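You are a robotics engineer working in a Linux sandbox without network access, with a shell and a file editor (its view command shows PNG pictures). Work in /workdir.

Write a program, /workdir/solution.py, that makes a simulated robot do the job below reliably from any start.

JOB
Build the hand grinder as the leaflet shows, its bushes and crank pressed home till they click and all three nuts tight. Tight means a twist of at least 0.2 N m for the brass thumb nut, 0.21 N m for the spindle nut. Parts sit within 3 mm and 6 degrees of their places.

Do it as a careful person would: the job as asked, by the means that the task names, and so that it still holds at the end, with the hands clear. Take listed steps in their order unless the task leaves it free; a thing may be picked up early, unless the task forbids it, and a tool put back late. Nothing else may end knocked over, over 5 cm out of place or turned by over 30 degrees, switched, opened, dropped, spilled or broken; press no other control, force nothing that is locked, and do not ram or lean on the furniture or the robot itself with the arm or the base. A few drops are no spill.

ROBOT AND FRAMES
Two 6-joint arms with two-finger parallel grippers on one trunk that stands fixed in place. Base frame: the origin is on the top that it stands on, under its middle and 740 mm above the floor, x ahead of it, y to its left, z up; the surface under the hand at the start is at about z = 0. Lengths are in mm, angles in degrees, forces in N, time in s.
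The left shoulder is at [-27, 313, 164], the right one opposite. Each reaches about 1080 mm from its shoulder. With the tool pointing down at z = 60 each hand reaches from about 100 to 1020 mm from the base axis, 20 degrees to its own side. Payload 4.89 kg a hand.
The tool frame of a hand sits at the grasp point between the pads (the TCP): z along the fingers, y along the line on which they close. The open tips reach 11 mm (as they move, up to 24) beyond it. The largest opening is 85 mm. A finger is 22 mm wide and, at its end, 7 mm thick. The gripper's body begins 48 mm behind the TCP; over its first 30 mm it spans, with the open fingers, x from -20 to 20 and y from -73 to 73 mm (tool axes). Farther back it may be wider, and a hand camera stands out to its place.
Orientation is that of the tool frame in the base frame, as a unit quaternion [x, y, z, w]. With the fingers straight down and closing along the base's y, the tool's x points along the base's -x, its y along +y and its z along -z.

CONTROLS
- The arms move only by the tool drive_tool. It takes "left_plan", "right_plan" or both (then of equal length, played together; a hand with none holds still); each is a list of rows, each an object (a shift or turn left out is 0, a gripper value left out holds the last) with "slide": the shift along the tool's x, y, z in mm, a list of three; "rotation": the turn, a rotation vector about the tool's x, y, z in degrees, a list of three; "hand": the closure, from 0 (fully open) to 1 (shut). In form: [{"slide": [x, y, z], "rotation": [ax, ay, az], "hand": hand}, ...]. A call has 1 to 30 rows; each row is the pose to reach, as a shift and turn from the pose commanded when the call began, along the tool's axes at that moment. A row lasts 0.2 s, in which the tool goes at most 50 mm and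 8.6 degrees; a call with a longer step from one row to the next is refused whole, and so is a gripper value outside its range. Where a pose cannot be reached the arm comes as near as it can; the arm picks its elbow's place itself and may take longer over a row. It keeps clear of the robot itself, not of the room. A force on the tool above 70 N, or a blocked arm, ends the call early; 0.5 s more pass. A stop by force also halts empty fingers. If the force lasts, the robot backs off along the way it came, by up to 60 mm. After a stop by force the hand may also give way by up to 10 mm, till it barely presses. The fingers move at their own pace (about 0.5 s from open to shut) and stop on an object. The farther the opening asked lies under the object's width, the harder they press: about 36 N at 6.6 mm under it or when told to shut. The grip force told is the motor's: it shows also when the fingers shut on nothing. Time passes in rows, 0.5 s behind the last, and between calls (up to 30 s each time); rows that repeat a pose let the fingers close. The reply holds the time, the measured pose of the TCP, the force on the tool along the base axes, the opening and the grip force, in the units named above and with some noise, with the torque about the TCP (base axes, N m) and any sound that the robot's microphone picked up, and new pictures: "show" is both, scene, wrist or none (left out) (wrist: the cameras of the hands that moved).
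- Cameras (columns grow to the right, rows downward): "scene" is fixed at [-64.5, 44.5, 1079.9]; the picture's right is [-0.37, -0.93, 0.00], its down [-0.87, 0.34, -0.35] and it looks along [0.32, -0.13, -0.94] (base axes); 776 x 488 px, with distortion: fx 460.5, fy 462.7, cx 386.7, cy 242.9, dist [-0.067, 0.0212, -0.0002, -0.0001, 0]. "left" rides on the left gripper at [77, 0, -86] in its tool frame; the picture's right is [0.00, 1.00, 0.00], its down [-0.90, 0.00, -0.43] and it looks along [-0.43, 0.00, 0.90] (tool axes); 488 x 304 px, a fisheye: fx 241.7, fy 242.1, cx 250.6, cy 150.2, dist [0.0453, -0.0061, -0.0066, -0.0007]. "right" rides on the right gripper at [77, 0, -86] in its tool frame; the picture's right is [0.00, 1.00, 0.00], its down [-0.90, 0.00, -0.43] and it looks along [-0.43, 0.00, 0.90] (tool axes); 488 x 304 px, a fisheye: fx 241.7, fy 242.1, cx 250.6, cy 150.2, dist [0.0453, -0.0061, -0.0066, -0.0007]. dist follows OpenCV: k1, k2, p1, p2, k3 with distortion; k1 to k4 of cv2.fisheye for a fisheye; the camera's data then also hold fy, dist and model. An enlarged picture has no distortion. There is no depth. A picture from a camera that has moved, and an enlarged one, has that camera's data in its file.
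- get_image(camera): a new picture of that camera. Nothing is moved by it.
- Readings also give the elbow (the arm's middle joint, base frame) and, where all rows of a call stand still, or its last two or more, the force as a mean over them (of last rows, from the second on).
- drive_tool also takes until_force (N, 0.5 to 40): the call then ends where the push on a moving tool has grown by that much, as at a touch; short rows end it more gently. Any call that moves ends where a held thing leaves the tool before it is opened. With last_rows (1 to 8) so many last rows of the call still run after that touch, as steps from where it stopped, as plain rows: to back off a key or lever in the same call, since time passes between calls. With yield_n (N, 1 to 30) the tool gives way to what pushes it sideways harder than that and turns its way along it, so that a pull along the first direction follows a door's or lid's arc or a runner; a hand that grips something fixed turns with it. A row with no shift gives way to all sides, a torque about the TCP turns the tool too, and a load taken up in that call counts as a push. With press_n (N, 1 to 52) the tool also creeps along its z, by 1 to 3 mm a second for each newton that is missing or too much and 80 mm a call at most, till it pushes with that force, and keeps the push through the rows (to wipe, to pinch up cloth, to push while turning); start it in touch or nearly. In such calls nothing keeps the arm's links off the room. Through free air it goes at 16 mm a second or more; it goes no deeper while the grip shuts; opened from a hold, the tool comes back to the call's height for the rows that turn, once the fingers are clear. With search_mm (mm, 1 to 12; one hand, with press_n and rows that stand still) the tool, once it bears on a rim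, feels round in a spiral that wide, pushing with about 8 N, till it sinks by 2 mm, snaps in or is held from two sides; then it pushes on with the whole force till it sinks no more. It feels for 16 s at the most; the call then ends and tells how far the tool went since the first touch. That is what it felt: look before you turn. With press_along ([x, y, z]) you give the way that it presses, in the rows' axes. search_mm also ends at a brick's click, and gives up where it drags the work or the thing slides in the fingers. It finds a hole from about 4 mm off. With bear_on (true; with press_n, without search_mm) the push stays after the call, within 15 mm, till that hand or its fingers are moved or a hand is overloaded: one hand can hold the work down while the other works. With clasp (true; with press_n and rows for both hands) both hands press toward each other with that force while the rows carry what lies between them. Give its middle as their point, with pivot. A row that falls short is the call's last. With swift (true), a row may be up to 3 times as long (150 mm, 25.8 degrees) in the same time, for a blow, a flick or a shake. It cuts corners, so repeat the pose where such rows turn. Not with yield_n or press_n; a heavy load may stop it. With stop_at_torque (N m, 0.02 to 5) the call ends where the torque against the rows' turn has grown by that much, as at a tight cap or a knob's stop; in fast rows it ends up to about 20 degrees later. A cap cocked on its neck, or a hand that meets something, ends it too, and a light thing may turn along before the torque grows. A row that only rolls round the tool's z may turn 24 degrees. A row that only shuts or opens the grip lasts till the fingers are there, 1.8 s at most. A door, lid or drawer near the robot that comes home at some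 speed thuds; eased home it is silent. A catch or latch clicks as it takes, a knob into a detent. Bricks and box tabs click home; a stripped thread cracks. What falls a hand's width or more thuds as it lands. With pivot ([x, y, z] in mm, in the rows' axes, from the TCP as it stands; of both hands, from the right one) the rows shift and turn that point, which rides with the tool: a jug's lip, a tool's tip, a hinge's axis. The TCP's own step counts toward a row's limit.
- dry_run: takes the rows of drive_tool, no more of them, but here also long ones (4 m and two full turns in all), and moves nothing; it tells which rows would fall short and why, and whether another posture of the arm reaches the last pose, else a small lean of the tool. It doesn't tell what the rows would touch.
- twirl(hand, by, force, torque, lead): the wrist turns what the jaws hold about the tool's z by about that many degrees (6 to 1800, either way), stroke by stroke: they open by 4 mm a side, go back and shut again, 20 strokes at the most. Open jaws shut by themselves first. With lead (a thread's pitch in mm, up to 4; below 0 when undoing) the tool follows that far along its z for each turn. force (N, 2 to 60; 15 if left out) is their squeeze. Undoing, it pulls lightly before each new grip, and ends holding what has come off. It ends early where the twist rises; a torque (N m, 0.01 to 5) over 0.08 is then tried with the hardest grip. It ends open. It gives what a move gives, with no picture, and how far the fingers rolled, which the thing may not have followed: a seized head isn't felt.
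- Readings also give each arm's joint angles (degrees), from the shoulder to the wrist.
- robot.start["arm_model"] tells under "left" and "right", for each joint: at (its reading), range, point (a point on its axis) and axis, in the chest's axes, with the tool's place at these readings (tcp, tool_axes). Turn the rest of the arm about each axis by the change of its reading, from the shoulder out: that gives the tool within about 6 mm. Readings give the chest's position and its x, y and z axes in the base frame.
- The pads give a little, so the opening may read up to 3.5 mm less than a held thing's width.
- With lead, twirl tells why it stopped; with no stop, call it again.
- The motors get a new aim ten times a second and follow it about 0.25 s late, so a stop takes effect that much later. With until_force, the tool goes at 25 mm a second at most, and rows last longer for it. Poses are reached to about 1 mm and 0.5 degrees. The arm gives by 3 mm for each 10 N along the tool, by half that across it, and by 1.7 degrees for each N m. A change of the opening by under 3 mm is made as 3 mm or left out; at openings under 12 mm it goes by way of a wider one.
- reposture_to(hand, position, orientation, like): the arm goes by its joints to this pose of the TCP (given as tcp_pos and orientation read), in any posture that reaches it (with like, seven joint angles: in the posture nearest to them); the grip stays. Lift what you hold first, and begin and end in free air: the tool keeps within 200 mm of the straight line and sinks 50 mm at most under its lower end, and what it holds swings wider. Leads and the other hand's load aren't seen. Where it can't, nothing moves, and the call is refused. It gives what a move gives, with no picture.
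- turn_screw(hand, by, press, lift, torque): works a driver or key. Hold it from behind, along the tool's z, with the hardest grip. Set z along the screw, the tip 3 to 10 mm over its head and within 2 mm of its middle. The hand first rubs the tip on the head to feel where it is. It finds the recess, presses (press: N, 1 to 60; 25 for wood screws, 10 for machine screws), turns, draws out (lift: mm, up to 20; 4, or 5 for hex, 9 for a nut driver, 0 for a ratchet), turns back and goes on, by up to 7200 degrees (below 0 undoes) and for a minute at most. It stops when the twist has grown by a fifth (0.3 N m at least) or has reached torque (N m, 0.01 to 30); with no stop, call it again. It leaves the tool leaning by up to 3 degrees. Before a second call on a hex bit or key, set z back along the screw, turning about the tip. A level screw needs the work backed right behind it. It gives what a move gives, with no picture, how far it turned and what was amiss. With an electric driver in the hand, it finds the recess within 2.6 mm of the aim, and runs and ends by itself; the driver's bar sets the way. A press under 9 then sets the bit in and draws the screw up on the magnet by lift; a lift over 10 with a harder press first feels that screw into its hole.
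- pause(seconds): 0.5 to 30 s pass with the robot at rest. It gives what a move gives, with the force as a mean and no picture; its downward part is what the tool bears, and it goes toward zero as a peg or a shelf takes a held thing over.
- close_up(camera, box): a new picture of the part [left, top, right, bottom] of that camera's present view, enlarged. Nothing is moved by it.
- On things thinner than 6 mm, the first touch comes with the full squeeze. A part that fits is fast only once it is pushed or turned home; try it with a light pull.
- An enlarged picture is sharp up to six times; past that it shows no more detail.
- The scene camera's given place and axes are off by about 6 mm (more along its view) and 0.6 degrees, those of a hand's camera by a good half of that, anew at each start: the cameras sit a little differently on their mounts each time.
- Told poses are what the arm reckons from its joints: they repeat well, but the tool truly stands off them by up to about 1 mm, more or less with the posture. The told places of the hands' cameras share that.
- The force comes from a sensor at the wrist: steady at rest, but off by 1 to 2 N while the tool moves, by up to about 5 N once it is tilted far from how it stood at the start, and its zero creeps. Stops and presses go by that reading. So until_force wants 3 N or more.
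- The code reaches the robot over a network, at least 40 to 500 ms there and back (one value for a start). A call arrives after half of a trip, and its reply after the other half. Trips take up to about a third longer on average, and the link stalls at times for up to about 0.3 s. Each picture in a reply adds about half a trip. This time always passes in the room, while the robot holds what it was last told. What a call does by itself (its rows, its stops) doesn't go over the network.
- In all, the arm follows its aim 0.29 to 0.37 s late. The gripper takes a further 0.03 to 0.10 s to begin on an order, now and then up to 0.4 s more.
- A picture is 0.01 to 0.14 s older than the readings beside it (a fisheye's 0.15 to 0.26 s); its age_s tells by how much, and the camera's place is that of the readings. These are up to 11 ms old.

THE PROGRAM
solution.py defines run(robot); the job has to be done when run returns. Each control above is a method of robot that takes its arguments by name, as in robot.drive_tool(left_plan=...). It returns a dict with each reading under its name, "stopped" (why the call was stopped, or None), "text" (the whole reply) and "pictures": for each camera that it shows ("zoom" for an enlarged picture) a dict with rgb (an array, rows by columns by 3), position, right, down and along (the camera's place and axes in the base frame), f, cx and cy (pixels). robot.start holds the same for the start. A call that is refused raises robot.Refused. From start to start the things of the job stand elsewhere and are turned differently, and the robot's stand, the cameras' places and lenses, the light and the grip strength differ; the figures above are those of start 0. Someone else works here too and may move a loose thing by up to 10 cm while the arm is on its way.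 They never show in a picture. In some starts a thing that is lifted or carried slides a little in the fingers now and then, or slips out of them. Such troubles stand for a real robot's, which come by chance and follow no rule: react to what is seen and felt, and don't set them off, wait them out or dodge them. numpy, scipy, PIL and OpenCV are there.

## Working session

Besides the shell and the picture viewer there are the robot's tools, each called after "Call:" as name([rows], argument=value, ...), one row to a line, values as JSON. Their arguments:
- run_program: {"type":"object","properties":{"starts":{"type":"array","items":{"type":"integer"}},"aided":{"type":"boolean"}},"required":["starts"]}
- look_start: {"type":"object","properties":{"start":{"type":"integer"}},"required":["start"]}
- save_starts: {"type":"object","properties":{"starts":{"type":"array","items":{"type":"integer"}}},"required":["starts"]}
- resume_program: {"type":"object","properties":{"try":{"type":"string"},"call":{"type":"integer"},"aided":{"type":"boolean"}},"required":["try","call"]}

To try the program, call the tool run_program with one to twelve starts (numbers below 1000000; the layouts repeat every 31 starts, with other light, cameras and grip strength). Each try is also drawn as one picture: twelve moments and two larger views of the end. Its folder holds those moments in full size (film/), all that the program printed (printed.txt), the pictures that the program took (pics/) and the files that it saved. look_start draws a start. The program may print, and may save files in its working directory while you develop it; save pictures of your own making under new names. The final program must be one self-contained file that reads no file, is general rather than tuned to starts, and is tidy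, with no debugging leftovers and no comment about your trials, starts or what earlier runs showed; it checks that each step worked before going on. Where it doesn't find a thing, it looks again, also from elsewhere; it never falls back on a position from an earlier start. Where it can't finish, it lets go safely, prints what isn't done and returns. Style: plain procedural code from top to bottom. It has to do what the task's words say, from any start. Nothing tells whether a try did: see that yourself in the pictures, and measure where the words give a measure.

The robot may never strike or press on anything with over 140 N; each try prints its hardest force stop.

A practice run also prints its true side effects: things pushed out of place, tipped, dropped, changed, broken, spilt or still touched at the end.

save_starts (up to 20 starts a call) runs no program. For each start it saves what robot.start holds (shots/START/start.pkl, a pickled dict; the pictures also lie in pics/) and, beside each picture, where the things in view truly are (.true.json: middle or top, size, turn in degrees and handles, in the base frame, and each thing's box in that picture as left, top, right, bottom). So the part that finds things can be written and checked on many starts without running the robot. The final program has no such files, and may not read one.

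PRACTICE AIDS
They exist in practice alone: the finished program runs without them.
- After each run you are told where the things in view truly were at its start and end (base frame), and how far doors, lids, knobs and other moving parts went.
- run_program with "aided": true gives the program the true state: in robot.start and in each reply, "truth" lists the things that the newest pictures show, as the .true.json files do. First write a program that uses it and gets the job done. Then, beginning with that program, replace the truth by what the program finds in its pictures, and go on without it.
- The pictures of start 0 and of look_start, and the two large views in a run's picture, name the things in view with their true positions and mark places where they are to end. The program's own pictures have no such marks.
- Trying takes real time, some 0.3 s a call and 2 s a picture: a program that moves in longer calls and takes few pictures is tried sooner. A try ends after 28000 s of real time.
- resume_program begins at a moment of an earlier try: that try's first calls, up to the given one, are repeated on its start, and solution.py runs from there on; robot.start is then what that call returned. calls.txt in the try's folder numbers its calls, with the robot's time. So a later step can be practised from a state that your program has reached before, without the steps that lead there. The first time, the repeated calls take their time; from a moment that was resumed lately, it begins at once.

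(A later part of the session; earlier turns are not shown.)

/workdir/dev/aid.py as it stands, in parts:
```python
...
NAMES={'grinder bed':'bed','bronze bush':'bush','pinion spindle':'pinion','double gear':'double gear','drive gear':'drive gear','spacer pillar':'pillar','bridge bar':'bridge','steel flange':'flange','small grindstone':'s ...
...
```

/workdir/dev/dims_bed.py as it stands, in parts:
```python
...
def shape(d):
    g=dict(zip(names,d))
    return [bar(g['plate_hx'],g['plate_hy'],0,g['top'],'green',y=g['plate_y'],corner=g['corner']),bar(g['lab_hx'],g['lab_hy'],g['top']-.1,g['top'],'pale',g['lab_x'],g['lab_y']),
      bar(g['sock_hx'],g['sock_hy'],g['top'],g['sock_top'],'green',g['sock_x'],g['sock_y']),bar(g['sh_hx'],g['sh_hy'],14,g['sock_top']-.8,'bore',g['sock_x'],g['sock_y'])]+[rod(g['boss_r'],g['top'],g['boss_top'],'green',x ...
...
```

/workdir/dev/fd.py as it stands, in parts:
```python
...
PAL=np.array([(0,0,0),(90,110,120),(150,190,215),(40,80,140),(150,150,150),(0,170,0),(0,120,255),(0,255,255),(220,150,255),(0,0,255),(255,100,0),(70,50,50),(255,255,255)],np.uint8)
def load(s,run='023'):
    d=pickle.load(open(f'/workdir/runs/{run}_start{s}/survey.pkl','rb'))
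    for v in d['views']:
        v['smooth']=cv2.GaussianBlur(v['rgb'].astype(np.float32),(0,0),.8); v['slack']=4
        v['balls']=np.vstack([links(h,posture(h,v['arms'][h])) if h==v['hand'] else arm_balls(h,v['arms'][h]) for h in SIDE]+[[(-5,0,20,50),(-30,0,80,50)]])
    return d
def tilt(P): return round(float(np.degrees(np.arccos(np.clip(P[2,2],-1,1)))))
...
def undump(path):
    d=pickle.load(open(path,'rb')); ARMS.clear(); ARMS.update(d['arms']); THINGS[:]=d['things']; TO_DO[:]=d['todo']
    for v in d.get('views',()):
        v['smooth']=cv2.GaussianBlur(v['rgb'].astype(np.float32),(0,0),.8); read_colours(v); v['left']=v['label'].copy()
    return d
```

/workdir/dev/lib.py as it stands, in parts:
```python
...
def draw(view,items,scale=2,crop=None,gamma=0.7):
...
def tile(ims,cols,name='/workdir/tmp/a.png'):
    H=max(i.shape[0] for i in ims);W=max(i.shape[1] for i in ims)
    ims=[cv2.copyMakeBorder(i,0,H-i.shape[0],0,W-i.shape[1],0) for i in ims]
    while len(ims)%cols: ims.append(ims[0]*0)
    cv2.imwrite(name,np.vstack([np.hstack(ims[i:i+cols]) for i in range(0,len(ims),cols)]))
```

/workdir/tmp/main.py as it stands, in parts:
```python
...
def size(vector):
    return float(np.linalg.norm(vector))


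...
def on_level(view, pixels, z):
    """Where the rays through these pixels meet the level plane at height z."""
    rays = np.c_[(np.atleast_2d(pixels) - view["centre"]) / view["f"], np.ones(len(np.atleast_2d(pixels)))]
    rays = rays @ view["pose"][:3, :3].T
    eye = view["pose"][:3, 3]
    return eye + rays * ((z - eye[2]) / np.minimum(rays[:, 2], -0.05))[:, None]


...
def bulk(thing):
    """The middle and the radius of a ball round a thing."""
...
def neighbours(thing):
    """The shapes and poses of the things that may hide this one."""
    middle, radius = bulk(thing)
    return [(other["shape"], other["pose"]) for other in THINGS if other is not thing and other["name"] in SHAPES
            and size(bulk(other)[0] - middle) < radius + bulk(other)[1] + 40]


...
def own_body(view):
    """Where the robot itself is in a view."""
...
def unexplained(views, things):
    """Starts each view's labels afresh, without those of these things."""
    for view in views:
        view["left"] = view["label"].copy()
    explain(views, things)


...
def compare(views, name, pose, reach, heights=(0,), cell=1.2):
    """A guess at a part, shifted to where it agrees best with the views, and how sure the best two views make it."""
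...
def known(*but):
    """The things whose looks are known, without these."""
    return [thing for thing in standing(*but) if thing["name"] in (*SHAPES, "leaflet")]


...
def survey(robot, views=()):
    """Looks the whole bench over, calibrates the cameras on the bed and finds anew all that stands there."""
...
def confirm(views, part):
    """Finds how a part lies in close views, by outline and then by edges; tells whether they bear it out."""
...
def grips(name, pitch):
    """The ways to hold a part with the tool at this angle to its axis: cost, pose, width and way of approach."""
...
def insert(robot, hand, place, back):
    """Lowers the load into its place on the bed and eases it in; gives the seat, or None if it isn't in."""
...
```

```bash
cd /workdir; cat dev/drv.py dev/lib.py dev/fd.py dev/lg.py dev/aid.py; cat tmp/t5.py tmp/t7.py tmp/t8.py
```

```text
"""Development driver: runs the program with logging."""
import sys; sys.path.insert(0,'/workdir/dev')
import lib, time, pickle, traceback, numpy as np, cv2
from aid import NAMES, true_pose
G=lib.__dict__
LOG=open('log.txt','w'); DEPTH=[0]; R=[None]; T0=time.time()
FAILS=[]
def log(*a):
    note=f" !{len(FAILS)} travels failed, first {FAILS[0]}" if FAILS else ''; FAILS.clear()
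    print(f"[{R[0].n} {R[0].t:.0f}s]"+' '*DEPTH[0],*a,note,file=LOG,flush=True)
def P(pose): return f"({pose[0,3]:.1f},{pose[1,3]:.1f},{pose[2,3]:.1f} t{lib.tilt_of(pose):.1f} y{lib.heading(pose[:2,0]):.0f})"
def short(x):
    if isinstance(x,dict):
        if 'grip' in x: return f"plan[{x['hand']} c{x['cost']:.0f} w{x['width']} b{x['back']} pitch{180-lib.tilt_of(x['grip']):.0f} tool{P(x['pose']@x['grip'])}]"
        if 'rgb' in x: return 'view'
        if 'name' in x: return f"{x['name']}{P(x['pose'])}"+(f"s{x['sure']:.2f}" if 'sure' in x else '')
    if isinstance(x,np.ndarray): return P(x) if x.shape==(4,4) else str(np.round(x).astype(int).tolist()) if x.size<7 else f"{len(x)}pts"
    if isinstance(x,(list,tuple)):
        if len(x) and isinstance(x[0],dict) and 'rgb' in x[0]: return f"{len(x)}views"
        if len(x)>3 and not isinstance(x[0],dict): return f"[{len(x)}]"
        return '['+' '.join(short(e) for e in x)+']'
    if isinstance(x,(float,np.floating)): return f"{x:.2f}"
    if isinstance(x,Robot) or callable(x): return ''
    return str(x)
def truth_note(thing):
    ts=[t for t in R[0].truth.values() if NAMES.get(t['name'])==thing['name']]
    if not ts: return ''
    pts=lib.apply(thing['pose'],lib.part_skin(thing['name'])); c=(pts.min(0)+pts.max(0))/2
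    t=min(ts,key=lambda t:np.linalg.norm(c-t['centre']))
    return f"true{t['centre']} tilt{t['tilt']} yaw{t['yaw']} z{t['foot_top_z']}"
class Robot:
    def __init__(s,r): s.r=r; s.Refused=r.Refused; s.start=r.start; s.n=0; s.t=0; s.truth={}; s.pics=0; s.take(r.start)
    def take(s,r):
        for t in r.get('truth') or (): s.truth[(t['name'],tuple(t['centre']))]=t
    def fresh(s,hand):
        if s.start.get('truth'): s.truth={}; s.get_image(camera=hand)
    def __getattr__(s,k):
        f=getattr(s.r,k)
        def g(**kw):
            try: r=f(**kw)
            except s.Refused as e: log('REFUSED',k,str(e)[:200]); raise
            s.n+=1; s.t=r.get('t') or s.t; s.take(r); s.pics+=k=='close_up'
            opts={a:b for a,b in kw.items() if not a.endswith('_plan') and a!='press_along'}
            extra=[l[:170] for l in r['text'].split('\n') if l and not l.startswith(('left','right','chest','t:','truth','stops so far'))]
            if k=='dry_run' and 'fall short' in r['text']: log('DRY',r['text'][28:150].replace('\n',' '))
            if k=='twirl' and s.start.get('truth'):
                s.fresh(kw['hand']); log('truth',[(t['name'],t['centre'],t['yaw']) for t in s.truth.values() if any(w in t['name'] for w in('crank','spindle','bed','stone'))])
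            extra=[e for e in extra if not e.startswith('hardest')]; rows=kw.get('left_plan') or kw.get('right_plan') or [{}]
            if k=='drive_tool' and rows[-1]=={'rotation':[0,0,lib.STROKE]}: opts['stroke']=1
            if k in('drive_tool','twirl') and (extra or 'press_n' in opts or 'stroke' in opts):
                h=kw.get('hand') or ('left' if 'left_plan' in kw else 'right')
                log(f"{k} {h} {opts} p={r.get(h+'_tcp_pos')} F={r.get(h+'_wrist_force')} T={r.get(h+'_ft_torque')} gap={r.get(h+'_finger_gap')} {extra}")
            return r
        return g
def slim(v): return {k:x for k,x in v.items() if k not in('smooth','label','left','redness')}
def dump(name,**kw):
    pickle.dump({'arms':{h:{k:v for k,v in a.items() if k!='lens'} for h,a in lib.ARMS.items()},'things':lib.THINGS,'todo':lib.TO_DO,'n':R[0].n,'truth':list(R[0].truth.values()),**kw},open(f'{name}.pkl','wb'))
def safely(f,*a):
    try: return f(*a)
    except Exception as e: return 'HOOKFAIL '+repr(e)
def wrap(name,before=False,after=None,quiet=None,pre=None):
    f=G[name]
    def g(*a,**k):
        head=name+'('+' '.join(filter(None,[short(x) for x in a]))+')'
        if before: log(head)
        if pre: safely(pre,*a)
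        t=time.process_time(); DEPTH[0]+=1
        try: r=f(*a,**k)
        except BaseException as e: DEPTH[0]-=1; log(name,'RAISED',type(e).__name__,e) if before else 0; raise
        DEPTH[0]-=1
        if not (quiet and quiet(r)): log(name if before else head,'->',short(r),safely(after,r,*a) if after else '',f"cpu{time.process_time()-t:.0f}" if time.process_time()-t>3 else '')
        return r
    G[name]=g
def after_measure(r,views,thing,*a):
    if r<0.5: dump(f'm{R[0].n}',views=[slim(v) for v in views],thing=thing)
    return P(thing['pose'])
def after_inspect(r,robot,part):
    return ''
def after_height(r,robot,hand,part,seat):
    robot.fresh(hand); return truth_note(part)
def after_refit(r,robot,hand):
    a=lib.ARMS[hand]; robot.fresh(hand); dump(f'r{R[0].n}',views=[slim(LAST[0])],hand=hand,old=OLD[0])
    return f"moved {np.round(a['load'][1][:3,3]-OLD[0][:3,3],1)} turned {np.round(lib.turn_of(a['load'][1]@lib.inverse(OLD[0])),1)} gap {a['gap']} {P(a['load'][0]['pose'])} {truth_note(a['load'][0])}"
LAST=[None]
OLD=[None]
def pre_refit(robot,hand): OLD[0]=lib.ARMS[hand]['load'][1]
def pre_recover(robot,hand,*_):
    a=lib.ARMS[hand]; log('DROP',short(a['load'][0]),'low',round(lib.lowest(a['tool'],0,a['load'])),'from bed',round(lib.size((a['tool']-lib.named('bed')[0]['pose'])[:2,3]))); print('DROP',short(a['load'][0]))
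def after_recover(r,robot,hand,*_):
    robot.fresh(hand); return [(t['name'],t['centre'],t['tilt']) for t in robot.truth.values() if t['tilt']>3]
def pre_stock(views,middle,radius,*_): dump(f's{R[0].n}',views=[slim(v) for v in views],middle=middle,radius=radius)
def after_survey(r,robot,*_):
    return ' '.join(short(t) for t in lib.THINGS if t['name'] not in lib.SEATS)
def after_wrench(robot,h):
    robot.fresh(h); return [(t['name'],t['centre'],t['yaw']) for t in robot.truth.values() if any(w in t['name'] for w in('spindle','bed','stone'))]
def install():
    wrap('look_at_feet',True,after=lambda r,robot:' '.join(short(t) for t in lib.THINGS[2:])); wrap('clear_shoulders',quiet=lambda r:not r); wrap('shift_bed',quiet=lambda r:not r,after=lambda r,robot:short(lib.named('bed')[0]))
    wrap('survey',True,after_survey); wrap('mount',True,pre=lambda *a:dump(f'c{R[0].n}')); wrap('watch',quiet=lambda r:len(r)==2); wrap('take_stock',pre=pre_stock); wrap('find_bed')
    wrap('calibrate',after=lambda r,robot,hand,t:f"{np.round((lib.inverse(lib.CAMERA_MOUNT)@lib.ARMS[hand]['mount'])[:3,3],1)} {np.round(lib.turn_of(lib.inverse(lib.CAMERA_MOUNT)@lib.ARMS[hand]['mount']),2)} {P(t['pose'])}")
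    wrap('confirm',after=lambda r,v,p:short(p)+' '+truth_note(p),pre=lambda v,p:dump(f'i{R[0].n}',views=[slim(x) for x in v],thing=p)); wrap('inspect',True); wrap('measure',after=after_measure); wrap('plan_move'); wrap('plan_relay'); wrap('take',after=lambda r,robot,p,plan:f"gap {lib.ARMS[plan['hand']]['gap']}")
    wrap('refit_load',after=after_refit,pre=pre_refit); wrap('seek_bed',True); wrap('bring',quiet=lambda r:r is not None); wrap('sink'); wrap('set_down',True); wrap('insert',True); wrap('height_over',after=after_height); wrap('sits',quiet=lambda r:r)
    wrap('press_home',True); wrap('tighten',True); wrap('hold_stone',after=lambda r,robot,h,*_:P(lib.ARMS[lib.OTHER[h]]['tool'])); wrap('wrench',after=lambda r,robot,h,*_:after_wrench(robot,h)); wrap('twirl_down'); wrap('recover',True,after=after_recover,pre=pre_recover); wrap('restock',True)
    tr=G['travel']
    def travel(robot,hand,goal):
        r=tr(robot,hand,goal)
        if not r: FAILS.append(hand[0]+P(goal))
        return r
    G['travel']=travel
    lk=G['look']
    def look(*a):
        LAST[0]=lk(*a); return LAST[0]
    G['look']=look
def run(robot,main=None):
    cv2.setNumThreads(1)
    R[0]=Robot(robot); install()
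    try: (main or lib.run)(R[0])
    except Exception: log(traceback.format_exc()); print(traceback.format_exc()[-900:])
    dump('end'); print(f"todo {len(lib.TO_DO)} robot {R[0].t:.0f}s real {time.time()-T0:.0f}s cpu {time.process_time():.0f}s pics {R[0].pics}")
import glob,sys,pickle,time,os
_src=''.join(open(f).read() for f in sorted(glob.glob('/workdir/src/*.py')))
open('/workdir/tmp/main.py','w').write(_src)
exec(compile(_src,'/workdir/tmp/main.py','exec'))
np.set_printoptions(suppress=True,linewidth=200,precision=3)
def mkview(p,pose,tool=None,gap=85):
    rgb=p['rgb']
    log=cv2.GaussianBlur(rgb.astype(np.float32),(0,0),0.8)
    return {'rgb':rgb,'smooth':log,'pose':pose,'f':p['f'],'centre':np.array([p['cx'],p['cy']]),'faint':0.035,'blockers':[(hand_shape(gap),tool)] if tool is not None else [],'tool':tool}
def T_of(t,R):
    T=np.eye(4);T[:3,:3]=R;T[:3,3]=t;return T
def draw(view,items,scale=2,crop=None,gamma=0.7):
    im=cv2.resize((255*(view['rgb'][:,:,::-1]/255.)**gamma).astype(np.uint8),None,fx=scale,fy=scale,interpolation=cv2.INTER_CUBIC)
    allp=[]
    for shape,pose,others in items:
        pts,tan=edges(view,shape,pose,others)
        if not len(pts): continue
        px,n=pixels_and_normals(view,apply(pose,pts),tan@pose[:3,:3].T)
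        off,tr=nearest_edges(view,px,n,1.2); allp.append(px)
        for q,t in zip(px,tr):
            c=((q+.5)*scale-.5)
            cv2.circle(im,(int(c[0]*16),int(c[1]*16)),12,(0,255,255) if t>.4 else (255,0,255),-1,cv2.LINE_AA,4)
    if crop and allp:
        a=np.vstack(allp); c=((a.min(0)+a.max(0))/2*scale).astype(int); w=int((a.max(0)-a.min(0)).max()*scale/2)+20
        im=cv2.copyMakeBorder(im,w,w,w,w,0)[c[1]:c[1]+2*w,c[0]:c[0]+2*w]; im=cv2.resize(im,(crop,crop),interpolation=cv2.INTER_AREA)
    return im
def tile(ims,cols,name='/workdir/tmp/a.png'):
    H=max(i.shape[0] for i in ims);W=max(i.shape[1] for i in ims)
    ims=[cv2.copyMakeBorder(i,0,H-i.shape[0],0,W-i.shape[1],0) for i in ims]
    while len(ims)%cols: ims.append(ims[0]*0)
    cv2.imwrite(name,np.vstack([np.hstack(ims[i:i+cols]) for i in range(0,len(ims),cols)]))
import sys; sys.path.insert(0,'/workdir/dev')
from aid import *
PAL=np.array([(0,0,0),(90,110,120),(150,190,215),(40,80,140),(150,150,150),(0,170,0),(0,120,255),(0,255,255),(220,150,255),(0,0,255),(255,100,0),(70,50,50),(255,255,255)],np.uint8)
def load(s,run='023'):
    d=pickle.load(open(f'/workdir/runs/{run}_start{s}/survey.pkl','rb'))
    for v in d['views']:
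        v['smooth']=cv2.GaussianBlur(v['rgb'].astype(np.float32),(0,0),.8); v['slack']=4
        v['balls']=np.vstack([links(h,posture(h,v['arms'][h])) if h==v['hand'] else arm_balls(h,v['arms'][h]) for h in SIDE]+[[(-5,0,20,50),(-30,0,80,50)]])
    return d
def tilt(P): return round(float(np.degrees(np.arccos(np.clip(P[2,2],-1,1)))))
def judge(found,truth):
    T=[t for t in truth if t['name'] in NAMES]; used=set(); out=[]
    for f in found:
        c=bulk(f)[0]
        k=min(range(len(T)),key=lambda k:size(c[:2]-T[k]['centre'][:2])); e=size(c[:2]-T[k]['centre'][:2])
        if e<25 and NAMES[T[k]['name']]==f['name']:
            used|={j for j in range(len(T)) if T[j]['name']==T[k]['name'] and size(np.array(T[j]['centre'])-T[k]['centre'])<10}
            bad=abs(tilt(f['pose'])-T[k]['tilt'])>10
            out.append(f"{f['name'][:6]} {f['sure']:.2f}/{e:.0f}"+(f" TILT {tilt(f['pose'])} vs {T[k]['tilt']}" if bad else ''))
        else: out.append(f"[EXTRA {f['name']} {np.round(c).astype(int).tolist()} t{tilt(f['pose'])} {f['sure']:.2f}]")
    print('; '.join(out)); print('   missing',[(T[k]['name'],T[k]['centre']) for k in range(len(T)) if k not in used])
def overlay(v,things,label=False):
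    im=PAL[v['label']].copy() if label else v['rgb'][:,:,::-1].copy()
    for t in things:
        for c,p in patches(v,t['shape'],t['pose']): cv2.polylines(im,[np.rint(p*8).astype(np.int32)],True,(255,0,255) if label else (255,255,0),1,cv2.LINE_AA,3)
    return im
def nearest_view(V,c): return min(V,key=lambda v:size(project(v,[c])[0]-(244,150)))
import json
def pic_view(path,mount=CAMERA_MOUNT,gap=85):
    j=json.load(open(path+'.json')); rgb=cv2.imread(path+'.png')[:,:,::-1].copy()
    C=T_of(j['position'],np.c_[j['right'],j['down'],j['along']]); tool=C@inverse(CAMERA_MOUNT)
    v=mkview({'rgb':rgb,**j},tool@mount,tool,gap); v['slack']=1; v['balls']=np.zeros((0,4)); return v
def undump(path):
    d=pickle.load(open(path,'rb')); ARMS.clear(); ARMS.update(d['arms']); THINGS[:]=d['things']; TO_DO[:]=d['todo']
    for v in d.get('views',()):
        v['smooth']=cv2.GaussianBlur(v['rgb'].astype(np.float32),(0,0),.8); read_colours(v); v['left']=v['label'].copy()
    return d
"""One line per step, and the unusual lines of a log."""
import sys,re
for r in sys.argv[1:]:
    print('==',r); cur=''
    for l in open(f'/workdir/runs/{r}/log.txt'):
        l=l.rstrip(); m=re.match(r'\[(\d+) (\d+)s\]\s*(.*)',l)
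        if not m: print(l[:160]); continue
        n,t,b=m.groups(); f=re.search(r'!(\d+) travels',b); ex=f'!{f[1]} ' if f else ''
        if b.startswith('mount('):
            if cur: print(cur)
            cur=f"#{n} {t}s {b[6:b.index('[')]}: "
        elif b.startswith('measure'): cur+=re.search(r'-> 0?(\S+)',b)[1]+' '
        elif b.startswith('confirm'):
            x=re.search(r'-> (\w+) ([a-z ]+)\((\S+) t(\S+) y\S+\)s(\S+)',b); cur+=f"C{x[1][0]}{x[5][1:]}"+(f"/t{x[4]}" if float(x[4])>1 else '')+' '
            if x[1]=='False': cur+=f"<{x[2]} {x[3]} #{n}> "
        elif b.startswith(('plan_move','plan_relay')):
            x=re.search(r'-> plan\[(\w)\w+ (c\d+) w(\S+) b\d+ pitch(\d+)',b); cur+=(f"{x[1].upper()}{x[2]}"+(f"p{x[4]}" if x[4]!='0' else '') if x else 'NOPLAN')+('(relay) ' if 'relay' in b[:12] else ' ')
        elif b.startswith('take('): cur+='' if '-> True' in b else f'TAKEFAIL#{n} '
        elif b.startswith('refit_load'):
            x=re.search(r'-> (\w+) moved \[(.*?)\] turned \[(.*?)\]',b); mv=max(abs(float(v)) for v in x[2].split()); tn=max(abs(float(v)) for v in x[3].split())
            cur+=f"{'rf' if x[1]=='True' else 'REFITFAIL'}{mv:.0f}/{tn:.0f} "
        elif b.startswith('sink'): cur+='s'+re.search(r'-> (\S+)',b)[1][:-1]+' '
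        elif b.startswith('height_over'): cur+='h'+re.search(r'-> (\S+)',b)[1]+' '
        elif b.startswith('drive_tool'):
            if 'heard' in b: cur+=re.search(r"heard: ([^']*)",b)[1]+' '
            elif 'leant' in b: cur+=f'LEANT#{n} '
            elif 'stop_at_torque' in b or 'stroke' in b: cur+='W'+re.search(r'T=\[.*?, .*?, (.*?)\]',b)[1]+' '
            elif 'press_n' in b: cur+='w '
            elif 'stopped' in b and 'until_force' not in b: cur+=f"STOP#{n}({b[b.rindex('['):][:90]}) "
        elif b.startswith('twirl_down'): pass
        elif b.startswith('twirl'): cur+='T'+('!' if 'torque asked' in b else '')+(' CRACK' if 'crack' in b else '')+' '
        elif b.startswith(('DROP','REFUSED','recover ->','seek_bed(','set_down(','restock(','bring(','survey ->','shift_bed(','clear_shoulders(','look_at_feet ->')) or 'RAISED' in b or b.startswith(('insert -> None','press_home -> False','tighten -> False','hold_stone(','wrench(','sits(')):
            cur+=f"[#{n} {'survey' if b.startswith('survey') else b[:10]+b[b.index('->'):][:8] if b.startswith(('hold_stone','wrench')) else b[:110]}] "
        elif b.startswith('calibrate') and 'False' in b: cur+='CALFAIL '
        elif b.startswith('DRY'): cur+='dry '
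        cur+=ex
    print(cur)
"""Development helpers: truth-based things, checkpoints, tracing."""
import sys; sys.path.insert(0,'/workdir/dev')
import lib
from lib import *
NAMES={'grinder bed':'bed','bronze bush':'bush','pinion spindle':'pinion','double gear':'double gear','drive gear':'drive gear','spacer pillar':'pillar','bridge bar':'bridge','steel flange':'flange','small grindstone':'stone','tool rest':'tool rest','brass thumb nut':'thumb nut','spindle nut':'spindle nut','hand crank':'crank'}
def true_pose(t):
    n=NAMES[t['name']]; c=np.array(t['centre'],float); z=t['foot_top_z'][0]
    off={'bed':(0,9,0),'crank':(-19,0,0)}.get(n,(0,0,0))
    return frame((c[0],c[1],z),(0,0,t['yaw']))@frame(off)
def from_truth(truth):
    for t in truth:
        if t['name'] in NAMES: THINGS.append(new_thing(NAMES[t['name']],true_pose(t)))

class Trace:
    def __init__(s,robot,verbose=True): s.r=robot; s.Refused=robot.Refused; s.start=robot.start; s.n=0; s.verbose=verbose; s.truth=robot.start.get('truth'); s.last=None
    def __getattr__(s,k):
        f=getattr(s.r,k)
        def g(**kw):
            r=f(**kw); s.n+=1; s.last=r
            if r.get('truth'): s.truth=r['truth']
            opts={a:b for a,b in kw.items() if not a.endswith('_plan')}
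            extra=[l for l in r['text'].split('\n') if l and not l.startswith(('left','right','chest','t:','truth'))]
            if s.verbose and k not in('dry_run','close_up') and (opts or extra or s.verbose>1):
                h=kw.get('hand') or ('left' if 'left_plan' in kw else 'right')
                print(f"  #{s.n} {k} {opts} t={r.get('t')} p={r.get(h+'_tcp_pos')} F={r.get(h+'_wrist_force')} T={r.get(h+'_ft_torque')} gap={r.get(h+'_finger_gap')} g={r.get(h+'_grip_force')} {[e[:150] for e in extra]}")
            return r
        return g
def save(robot,name):
    print(f'== checkpoint {name} after call {robot.n}')
    pickle.dump(({h:{k:v for k,v in a.items() if k!='cal'} for h,a in ARMS.items()},THINGS,robot.n),open(f'{name}.pkl','wb'))
def restore(robot,path):
    arms,things,*n=pickle.load(open(path,'rb')); robot.n=(n or [47])[0]; ARMS.clear(); ARMS.update(arms); THINGS[:]=things; take_readings(robot.start)
    for a in ARMS.values(): a.setdefault('aim',a['tool'])
def show(pose): return f"{np.round(pose[:3,3],2)} tilt {np.degrees(np.arccos(np.clip(pose[2,2],-1,1))):.2f} yaw {heading(pose[:2,0]):.2f}"
import sys; sys.path.insert(0,'dev')
from fd import *
for n in (228,363):
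    d=undump(f'runs/038_start2/i{n}.pkl'); part=[t for t in THINGS if t['name']==d['thing']['name'] and size(t['pose']-d['thing']['pose'])<1e-6][0]
    V=d['views']; print(n,part['name'],part['pose'][:3,3],[(v['hand'],v['slack']) for v in V],[(t['centre'],t['tilt']) for t in d['truth'] if NAMES.get(t['name'])==part['name']])
    print(confirm(V,part),part['sure'],part['pose'][:3,3],tilt(part['pose']))
    ims=globals().setdefault('ims',[])
    ims+=[draw(v,[(part['shape'],part['pose'],neighbours(part))],2,400) for v in V[:2]]
tile(ims,4)
import sys; sys.path.insert(0,'dev')
from fd import *
import glob,re
for r in sys.argv[1:]:
    f=min(glob.glob(f'runs/{r}/s[0-9]*.pkl'),key=lambda f:int(re.findall(r's(\d+)\.pkl',f)[0]))
    d=undump(f); THINGS[:]=[t for t in THINGS if t['name'] not in SEATS]
    parts=take_stock(d['views'],d['middle'],d['radius'])
    from collections import Counter
    need=Counter(n for n,_ in STEPS); out=[]
    for n in need:
        ps=sorted((p for p in parts if p['name']==n),key=lambda p:-p['sure'])
        if n in('pillar','spindle nut','tool rest','double gear','pinion','flange') or len(ps)!=need[n] or min(p['sure'] for p in ps)<0.6: out.append(n[:6]+' '+'/'.join(f"{p['sure']:.2f}"[1:]+('t' if tilt(p['pose'])>5 else '') for p in ps)+('!' if len(ps)<need[n] else ''))
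    print(r,len(named('clutter')),'; '.join(out),flush=True)
import sys; sys.path.insert(0,'dev')
from fd import *
import glob,json
def truth(s):
    T={}
    for t in (pickle.load(open(f'runs/023_start{s}/survey.pkl','rb'))['truth'] if glob.glob(f'runs/023_start{s}/survey.pkl') else []): T[t['name'],tuple(t['centre'])]=t
    for f in glob.glob(f'shots/{s}/pics/*.true.json'):
        j=json.load(open(f))
        for t in (j if isinstance(j,list) else j.get('things',j.get('truth',[]))): T[t['name'],tuple(t['centre'])]=t
    return list(T.values())
class R: pass
def scene(s):
    r=R(); r.start=pickle.load(open(f'shots/{s}/start.pkl','rb')); wake(r); TO_DO[:]=STEPS
    T=truth(s); from_truth([t for t in T if t['tilt']<3]); by=named('bed')[0]['pose'][1,3]
    for t in THINGS: t['sure']=1
    THINGS.extend([wall_at(748)]+[new_thing("leaflet",frame((630,by,0))@frame((48*k,0,132),(0,70*k,0)),LEAF) for k in(-1,1)])
    for a in ARMS.values(): a['slack']=1.5
    return T
if __name__=='__main__':
  for s in map(int,sys.argv[1:]):
    T=scene(s); print(s,[round(posture(h,ARMS[h]['aim'])[0]) for h in SIDE],sorted({t['name'] for t in T if t['name'] not in NAMES}))
    for p in in_the_way():
        t0=time.time(); pl=plan_relay(p,[])
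        if not pl: print('  ',p['name'],p['pose'][:2,3],'NOPLAN'); continue
        h=pl['hand']; old=ARMS[OTHER[h]]['aim']; ARMS[OTHER[h]]['aim']=parking(OTHER[h],[p['pose'][:3,3],pl['seats'][0][:3,3]])[0]
        tool=pl['pose']@pl['grip']; r1=route(h,ARMS[h]['aim'],backed(tool,pl['back']),pl['width']+12)
        o=ARMS[h]['aim']; ARMS[h].update(aim=raised(tool,24),load=(p,inverse(pl['grip'])))
        tools=[seat@pl['grip'] for seat in pl['seats']]
        r2=[bool(route(h,ARMS[h]['aim'],raised(tools[k],30),pl['width'],ARMS[h]['load'])) for _,k in islice(ranked(h,tools,pl['width']+8,standing(),pl['back'],30),3)]
        print('  ',p['name'],p['pose'][:2,3],h,round(pl['cost']),round(180-tilt_of(tool)),np.round(posture(h,tool)),round(arm_room(h,tool)),bool(r1),r2,f'{time.time()-t0:.0f}s')
        ARMS[h].update(aim=o,load=None); ARMS[OTHER[h]]['aim']=old
```

```bash
cd /workdir; cat > tmp/t10.py <<'EOF'
import sys; sys.path.insert(0,'dev')
from fd import *
d=undump('runs/041_start11/i208.pkl'); part=[t for t in THINGS if t['name']==d['thing']['name'] and size(t['pose']-d['thing']['pose'])<1e-6][0]
V=d['views']; print(confirm(V,part),part['pose'][:3,3],tilt(part['pose']))
print([(t['name'],np.round(bulk(t)[0]).tolist()) for t in THINGS if size(bulk(t)[0]-bulk(part)[0])<200])
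for p in PITCHES: print(p,[(round(c),b) for c,t,w,b in grips('bush',p)][:3],[(round(c),b) for c,t,w,b in grips('bush',-p)][:3])
tile([draw(v,[(part['shape'],part['pose'],neighbours(part))],1) for v in V[:2]],2)
EOF
python tmp/t10.py
```

```text
True [244.602 173.72   21.954] 180
[('bed', [187.0, 92.0, 48.0]), ('drive gear', [376.0, 123.0, 46.0]), ('thumb nut', [293.0, 102.0, 7.0]), ('bush', [308.0, 359.0, 11.0]), ('pinion', [307.0, 241.0, 56.0]), ('bush', [245.0, 174.0, 11.0])]
0 [(11, 32)] [(11, 32)]
12 [(15, 32), (16, 32), (18, 24)] [(15, 32), (16, 32), (18, 24)]
25 [(18, 32), (23, 32)] [(18, 32), (23, 32)]
38 [(16, 32), (27, 32)] [(16, 32), (27, 32)]
50 [(18, 32), (27, 32)] [(18, 32), (27, 32)]
62 [(18, 32), (20, 32)] [(18, 32), (20, 32)]
76 [(13, 32), (16, 32), (18, 40)] [(13, 32), (16, 32), (18, 40)]
90 [(11, 48), (11, 40), (11, 40)] [(11, 48), (11, 40), (11, 40)]
118 [(20, 32), (23, 40)] [(20, 32), (23, 40)]
130 [(20, 40)] [(20, 40)]
142 [(18, 40)] [(18, 40)]
180 [(13, 40)] [(13, 40)]
```

View /workdir/tmp/a.png

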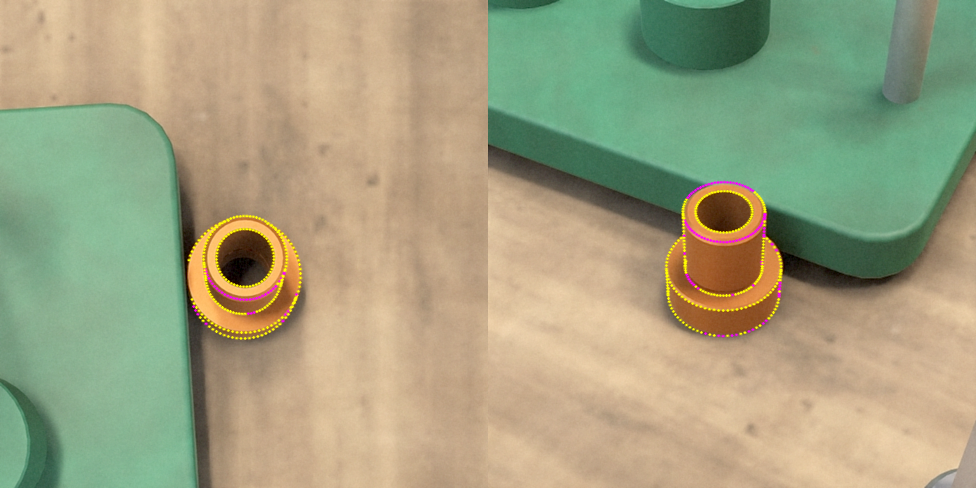

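```bash
cd /workdir; cat > tmp/t11.py <<'EOF'
import sys; sys.path.insert(0,'dev')
from fd import *
ims=[]
for n in (380,542):
    d=undump(f'runs/041_start13/i{n}.pkl'); part=[t for t in THINGS if t['name']==d['thing']['name'] and size(t['pose']-d['thing']['pose'])<1e-6][0]
    V=d['views']; print(part['pose'][:3,3],tilt(part['pose']),[(t['centre'],t['tilt'],t['yaw'],t['foot_top_z']) for t in d['truth'] if NAMES.get(t['name'])==part['name']])
    t0=time.time(); print(confirm(V,part),part['pose'][:3,3],tilt(part['pose']),part['sure'],time.time()-t0,len(V))
    print([(t['name'],np.round(bulk(t)[0]).tolist()) for t in THINGS if size(bulk(t)[0]-bulk(part)[0])<200])
    ims+=[cv2.resize(draw(v,[(part['shape'],part['pose'],neighbours(part))],1),(420,420)) for v in V[:3]]
tile(ims,3)
EOF
python tmp/t11.py
```

```text
[337.527 391.972   2.508] 32 [([340.0, 412.0, 31.0], 32, 138.0, [-23.0, 85.0])]
False [325.888 350.897   6.696] 50 -0.6598297212424222 1.0123014450073242 2
[('rack', [356.0, 256.0, 18.0]), ('bush', [347.0, 265.0, 10.0]), ('bush', [351.0, 298.0, 10.0]), ('double gear', [331.0, 377.0, 29.0])]
[340.397 385.169   2.508] 32 [([340.0, 412.0, 31.0], 32, 138.0, [-23.0, 85.0])]
False [381.884 405.712  31.108] 90 -0.5689211688490436 1.0278925895690918 2
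[('rack', [356.0, 256.0, 18.0]), ('double gear', [360.0, 379.0, 31.0])]
```

View /workdir/tmp/a.png

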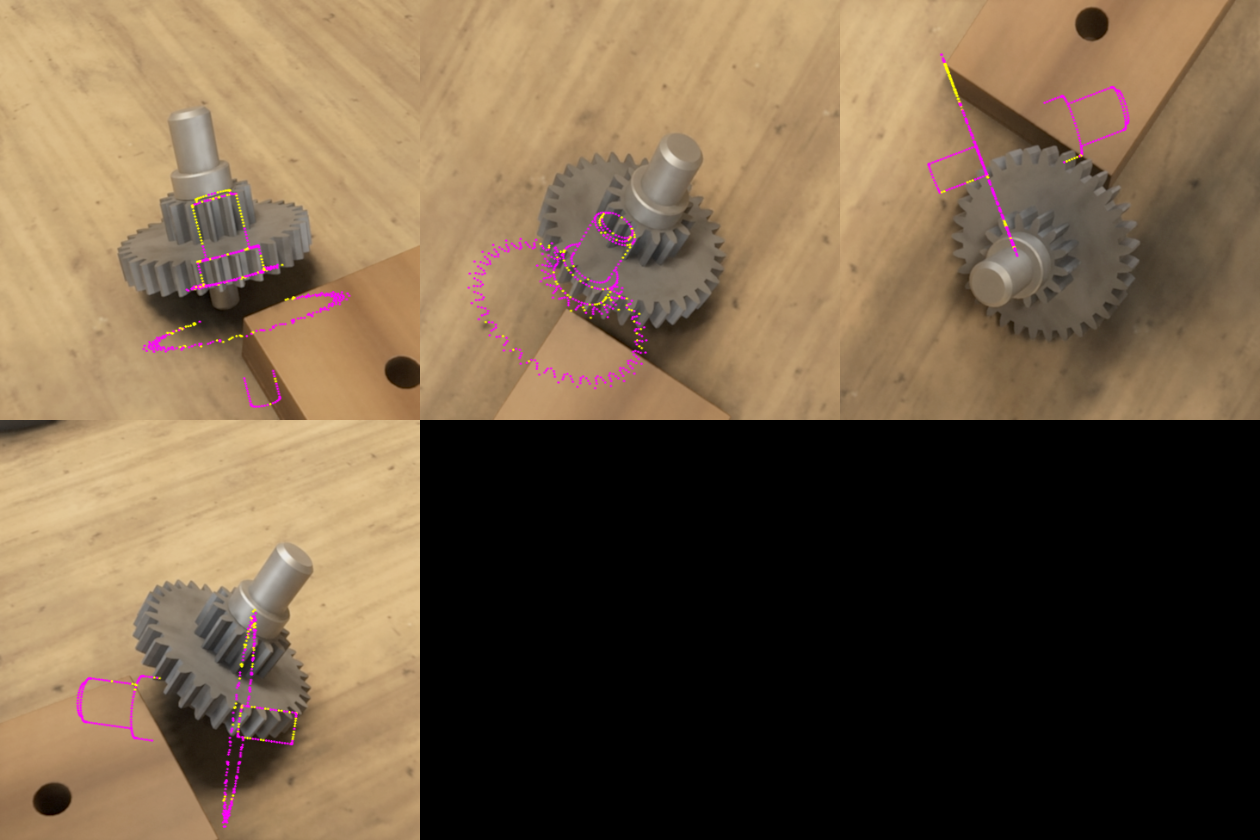

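```bash
cd /workdir; cat > tmp/t11.py <<'EOF'
import sys; sys.path.insert(0,'dev')
from fd import *
ims=[]
for n in (380,542):
    d=undump(f'runs/041_start13/i{n}.pkl'); part=[t for t in THINGS if t['name']==d['thing']['name'] and size(t['pose']-d['thing']['pose'])<1e-6][0]
    V=d['views']
    unexplained(V,known(part))
    ims+=[cv2.resize(PAL[v[k]],(300,300),interpolation=0) for v in V[:2] for k in('label','left')]
    print(compare(V,part['name'],part['pose'],6)['sure'])
v=V[0]; light=np.log(v['smooth']+6); tone=np.dstack([-np.diff(light,axis=2),light.mean(2)])
for x,y in((310,260),(330,300),(100,350),(250,420),(250,80),(230,230)): print((x,y),tone[y,x],LABELS[v['label'][y,x]])
tile(ims,4)
EOF
python tmp/t11.py
```

```text
-0.8775569438645494
-0.7703582492709471
(310, 260) [0.138 0.175 4.18 ] wood
(330, 300) [0.155 0.196 3.686] wood
(100, 350) [0.294 0.434 4.466] orange
(250, 420) [0.288 0.425 4.236] brown
(250, 80) [0.37  0.427 4.518] orange
(230, 230) [0.107 0.155 4.228] wood
```

View /workdir/tmp/a.png

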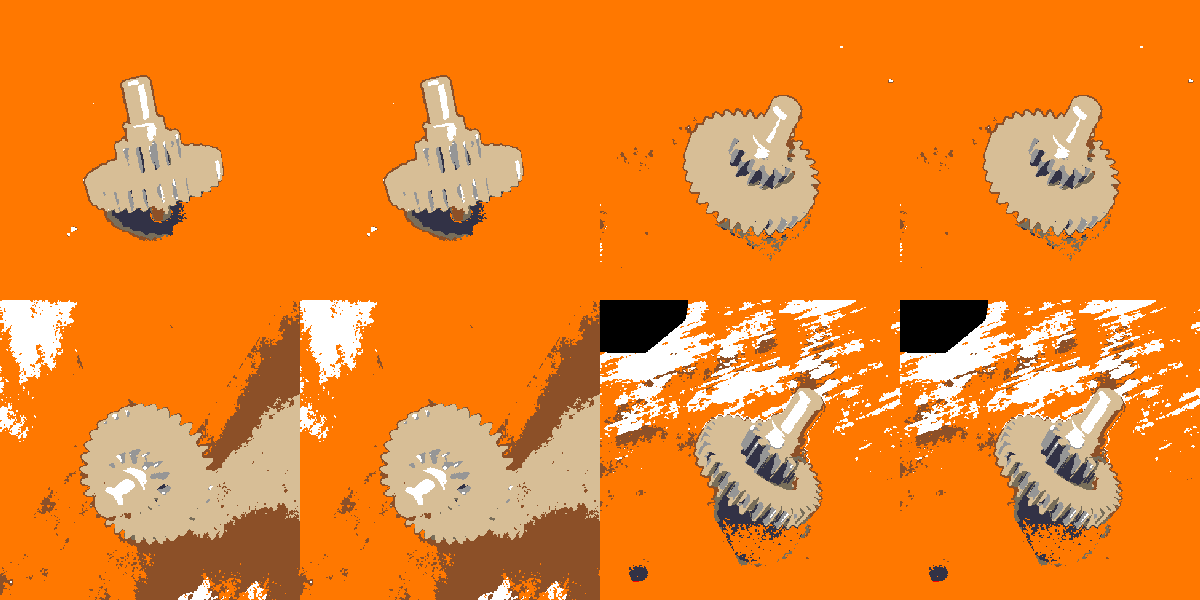

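```bash
cd /workdir; cat > tmp/t12.py <<'EOF'
import sys; sys.path.insert(0,'dev')
from fd import *
import glob
def med(v):
    s=cv2.GaussianBlur(v['rgb'].astype(np.float32),(0,0),.8); light=np.log(s+6); tone=np.dstack([-np.diff(light,axis=2),light.mean(2)])[2::4,2::4]
    rows,cols=np.mgrid[2:s.shape[0]:4,2:s.shape[1]:4]
    a=on_level(v,np.c_[cols.ravel(),rows.ravel()],0)[:,0].reshape(rows.shape)
    m=(a>-60)&(a<680)&(tone[...,2]>3.8)&~own_body(v)[2::4,2::4]
    return np.median(tone[m],axis=0) if m.sum()>500 else None
for s in range(20):
    if not glob.glob(f'runs/023_start{s}/survey.pkl'): continue
    V=load(s)['views']; out=[]
    for h in SIDE:
        M=np.array([m for m in (med(v) for v in V if v['hand']==h) if m is not None])
        if len(M): out.append(f"{h[0]} n{len(M)} {np.round(np.median(M,0),2)} lo{np.round(M.min(0),2)} hi{np.round(M.max(0),2)}")
    print(s,' | '.join(out))
EOF
python tmp/t12.py
```

```text
0 l n8 [0.17 0.28 4.96] lo[0.15 0.26 4.89] hi[0.18 0.29 5.04] | r n11 [0.16 0.24 4.88] lo[0.14 0.23 4.56] hi[0.17 0.26 5.05]
1 l n8 [0.16 0.25 5.09] lo[0.15 0.24 5.02] hi[0.17 0.26 5.14] | r n11 [0.22 0.24 4.79] lo[0.21 0.22 4.47] hi[0.24 0.28 4.94]
2 l n2 [0.01 0.29 5.44] lo[0.   0.24 5.41] hi[0.03 0.33 5.48] | r n14 [0.14 0.3  5.11] lo[0.11 0.26 4.72] hi[0.19 0.36 5.32]
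3 l n8 [0.18 0.24 4.86] lo[0.16 0.24 4.8 ] hi[0.2  0.25 4.96] | r n8 [0.17 0.24 4.94] lo[0.16 0.22 4.67] hi[0.18 0.24 5.06]
4 l n8 [0.15 0.25 4.98] lo[0.14 0.22 4.9 ] hi[0.16 0.26 5.05] | r n8 [0.15 0.22 4.85] lo[0.13 0.2  4.7 ] hi[0.17 0.25 5.08]
5 l n11 [0.24 0.35 4.71] lo[0.21 0.28 4.6 ] hi[0.26 0.37 4.97] | r n8 [0.19 0.25 4.6 ] lo[0.17 0.22 4.19] hi[0.21 0.27 4.67]
6 l n11 [0.22 0.34 5.03] lo[0.21 0.29 4.88] hi[0.26 0.35 5.1 ] | r n8 [0.14 0.22 4.91] lo[0.12 0.19 4.54] hi[0.15 0.23 4.97]
7 l n11 [0.13 0.26 4.99] lo[0.12 0.25 4.76] hi[0.16 0.27 5.25] | r n8 [0.16 0.24 4.84] lo[0.16 0.23 4.52] hi[0.16 0.25 4.96]
8 l n8 [0.13 0.2  4.97] lo[0.07 0.18 4.7 ] hi[0.13 0.2  5.02] | r n8 [0.17 0.22 4.87] lo[0.17 0.21 4.77] hi[0.17 0.22 4.97]
9 l n8 [0.15 0.25 4.96] lo[0.14 0.22 4.45] hi[0.18 0.28 5.12] | r n8 [0.15 0.22 5.03] lo[0.15 0.2  4.73] hi[0.17 0.23 5.19]
```

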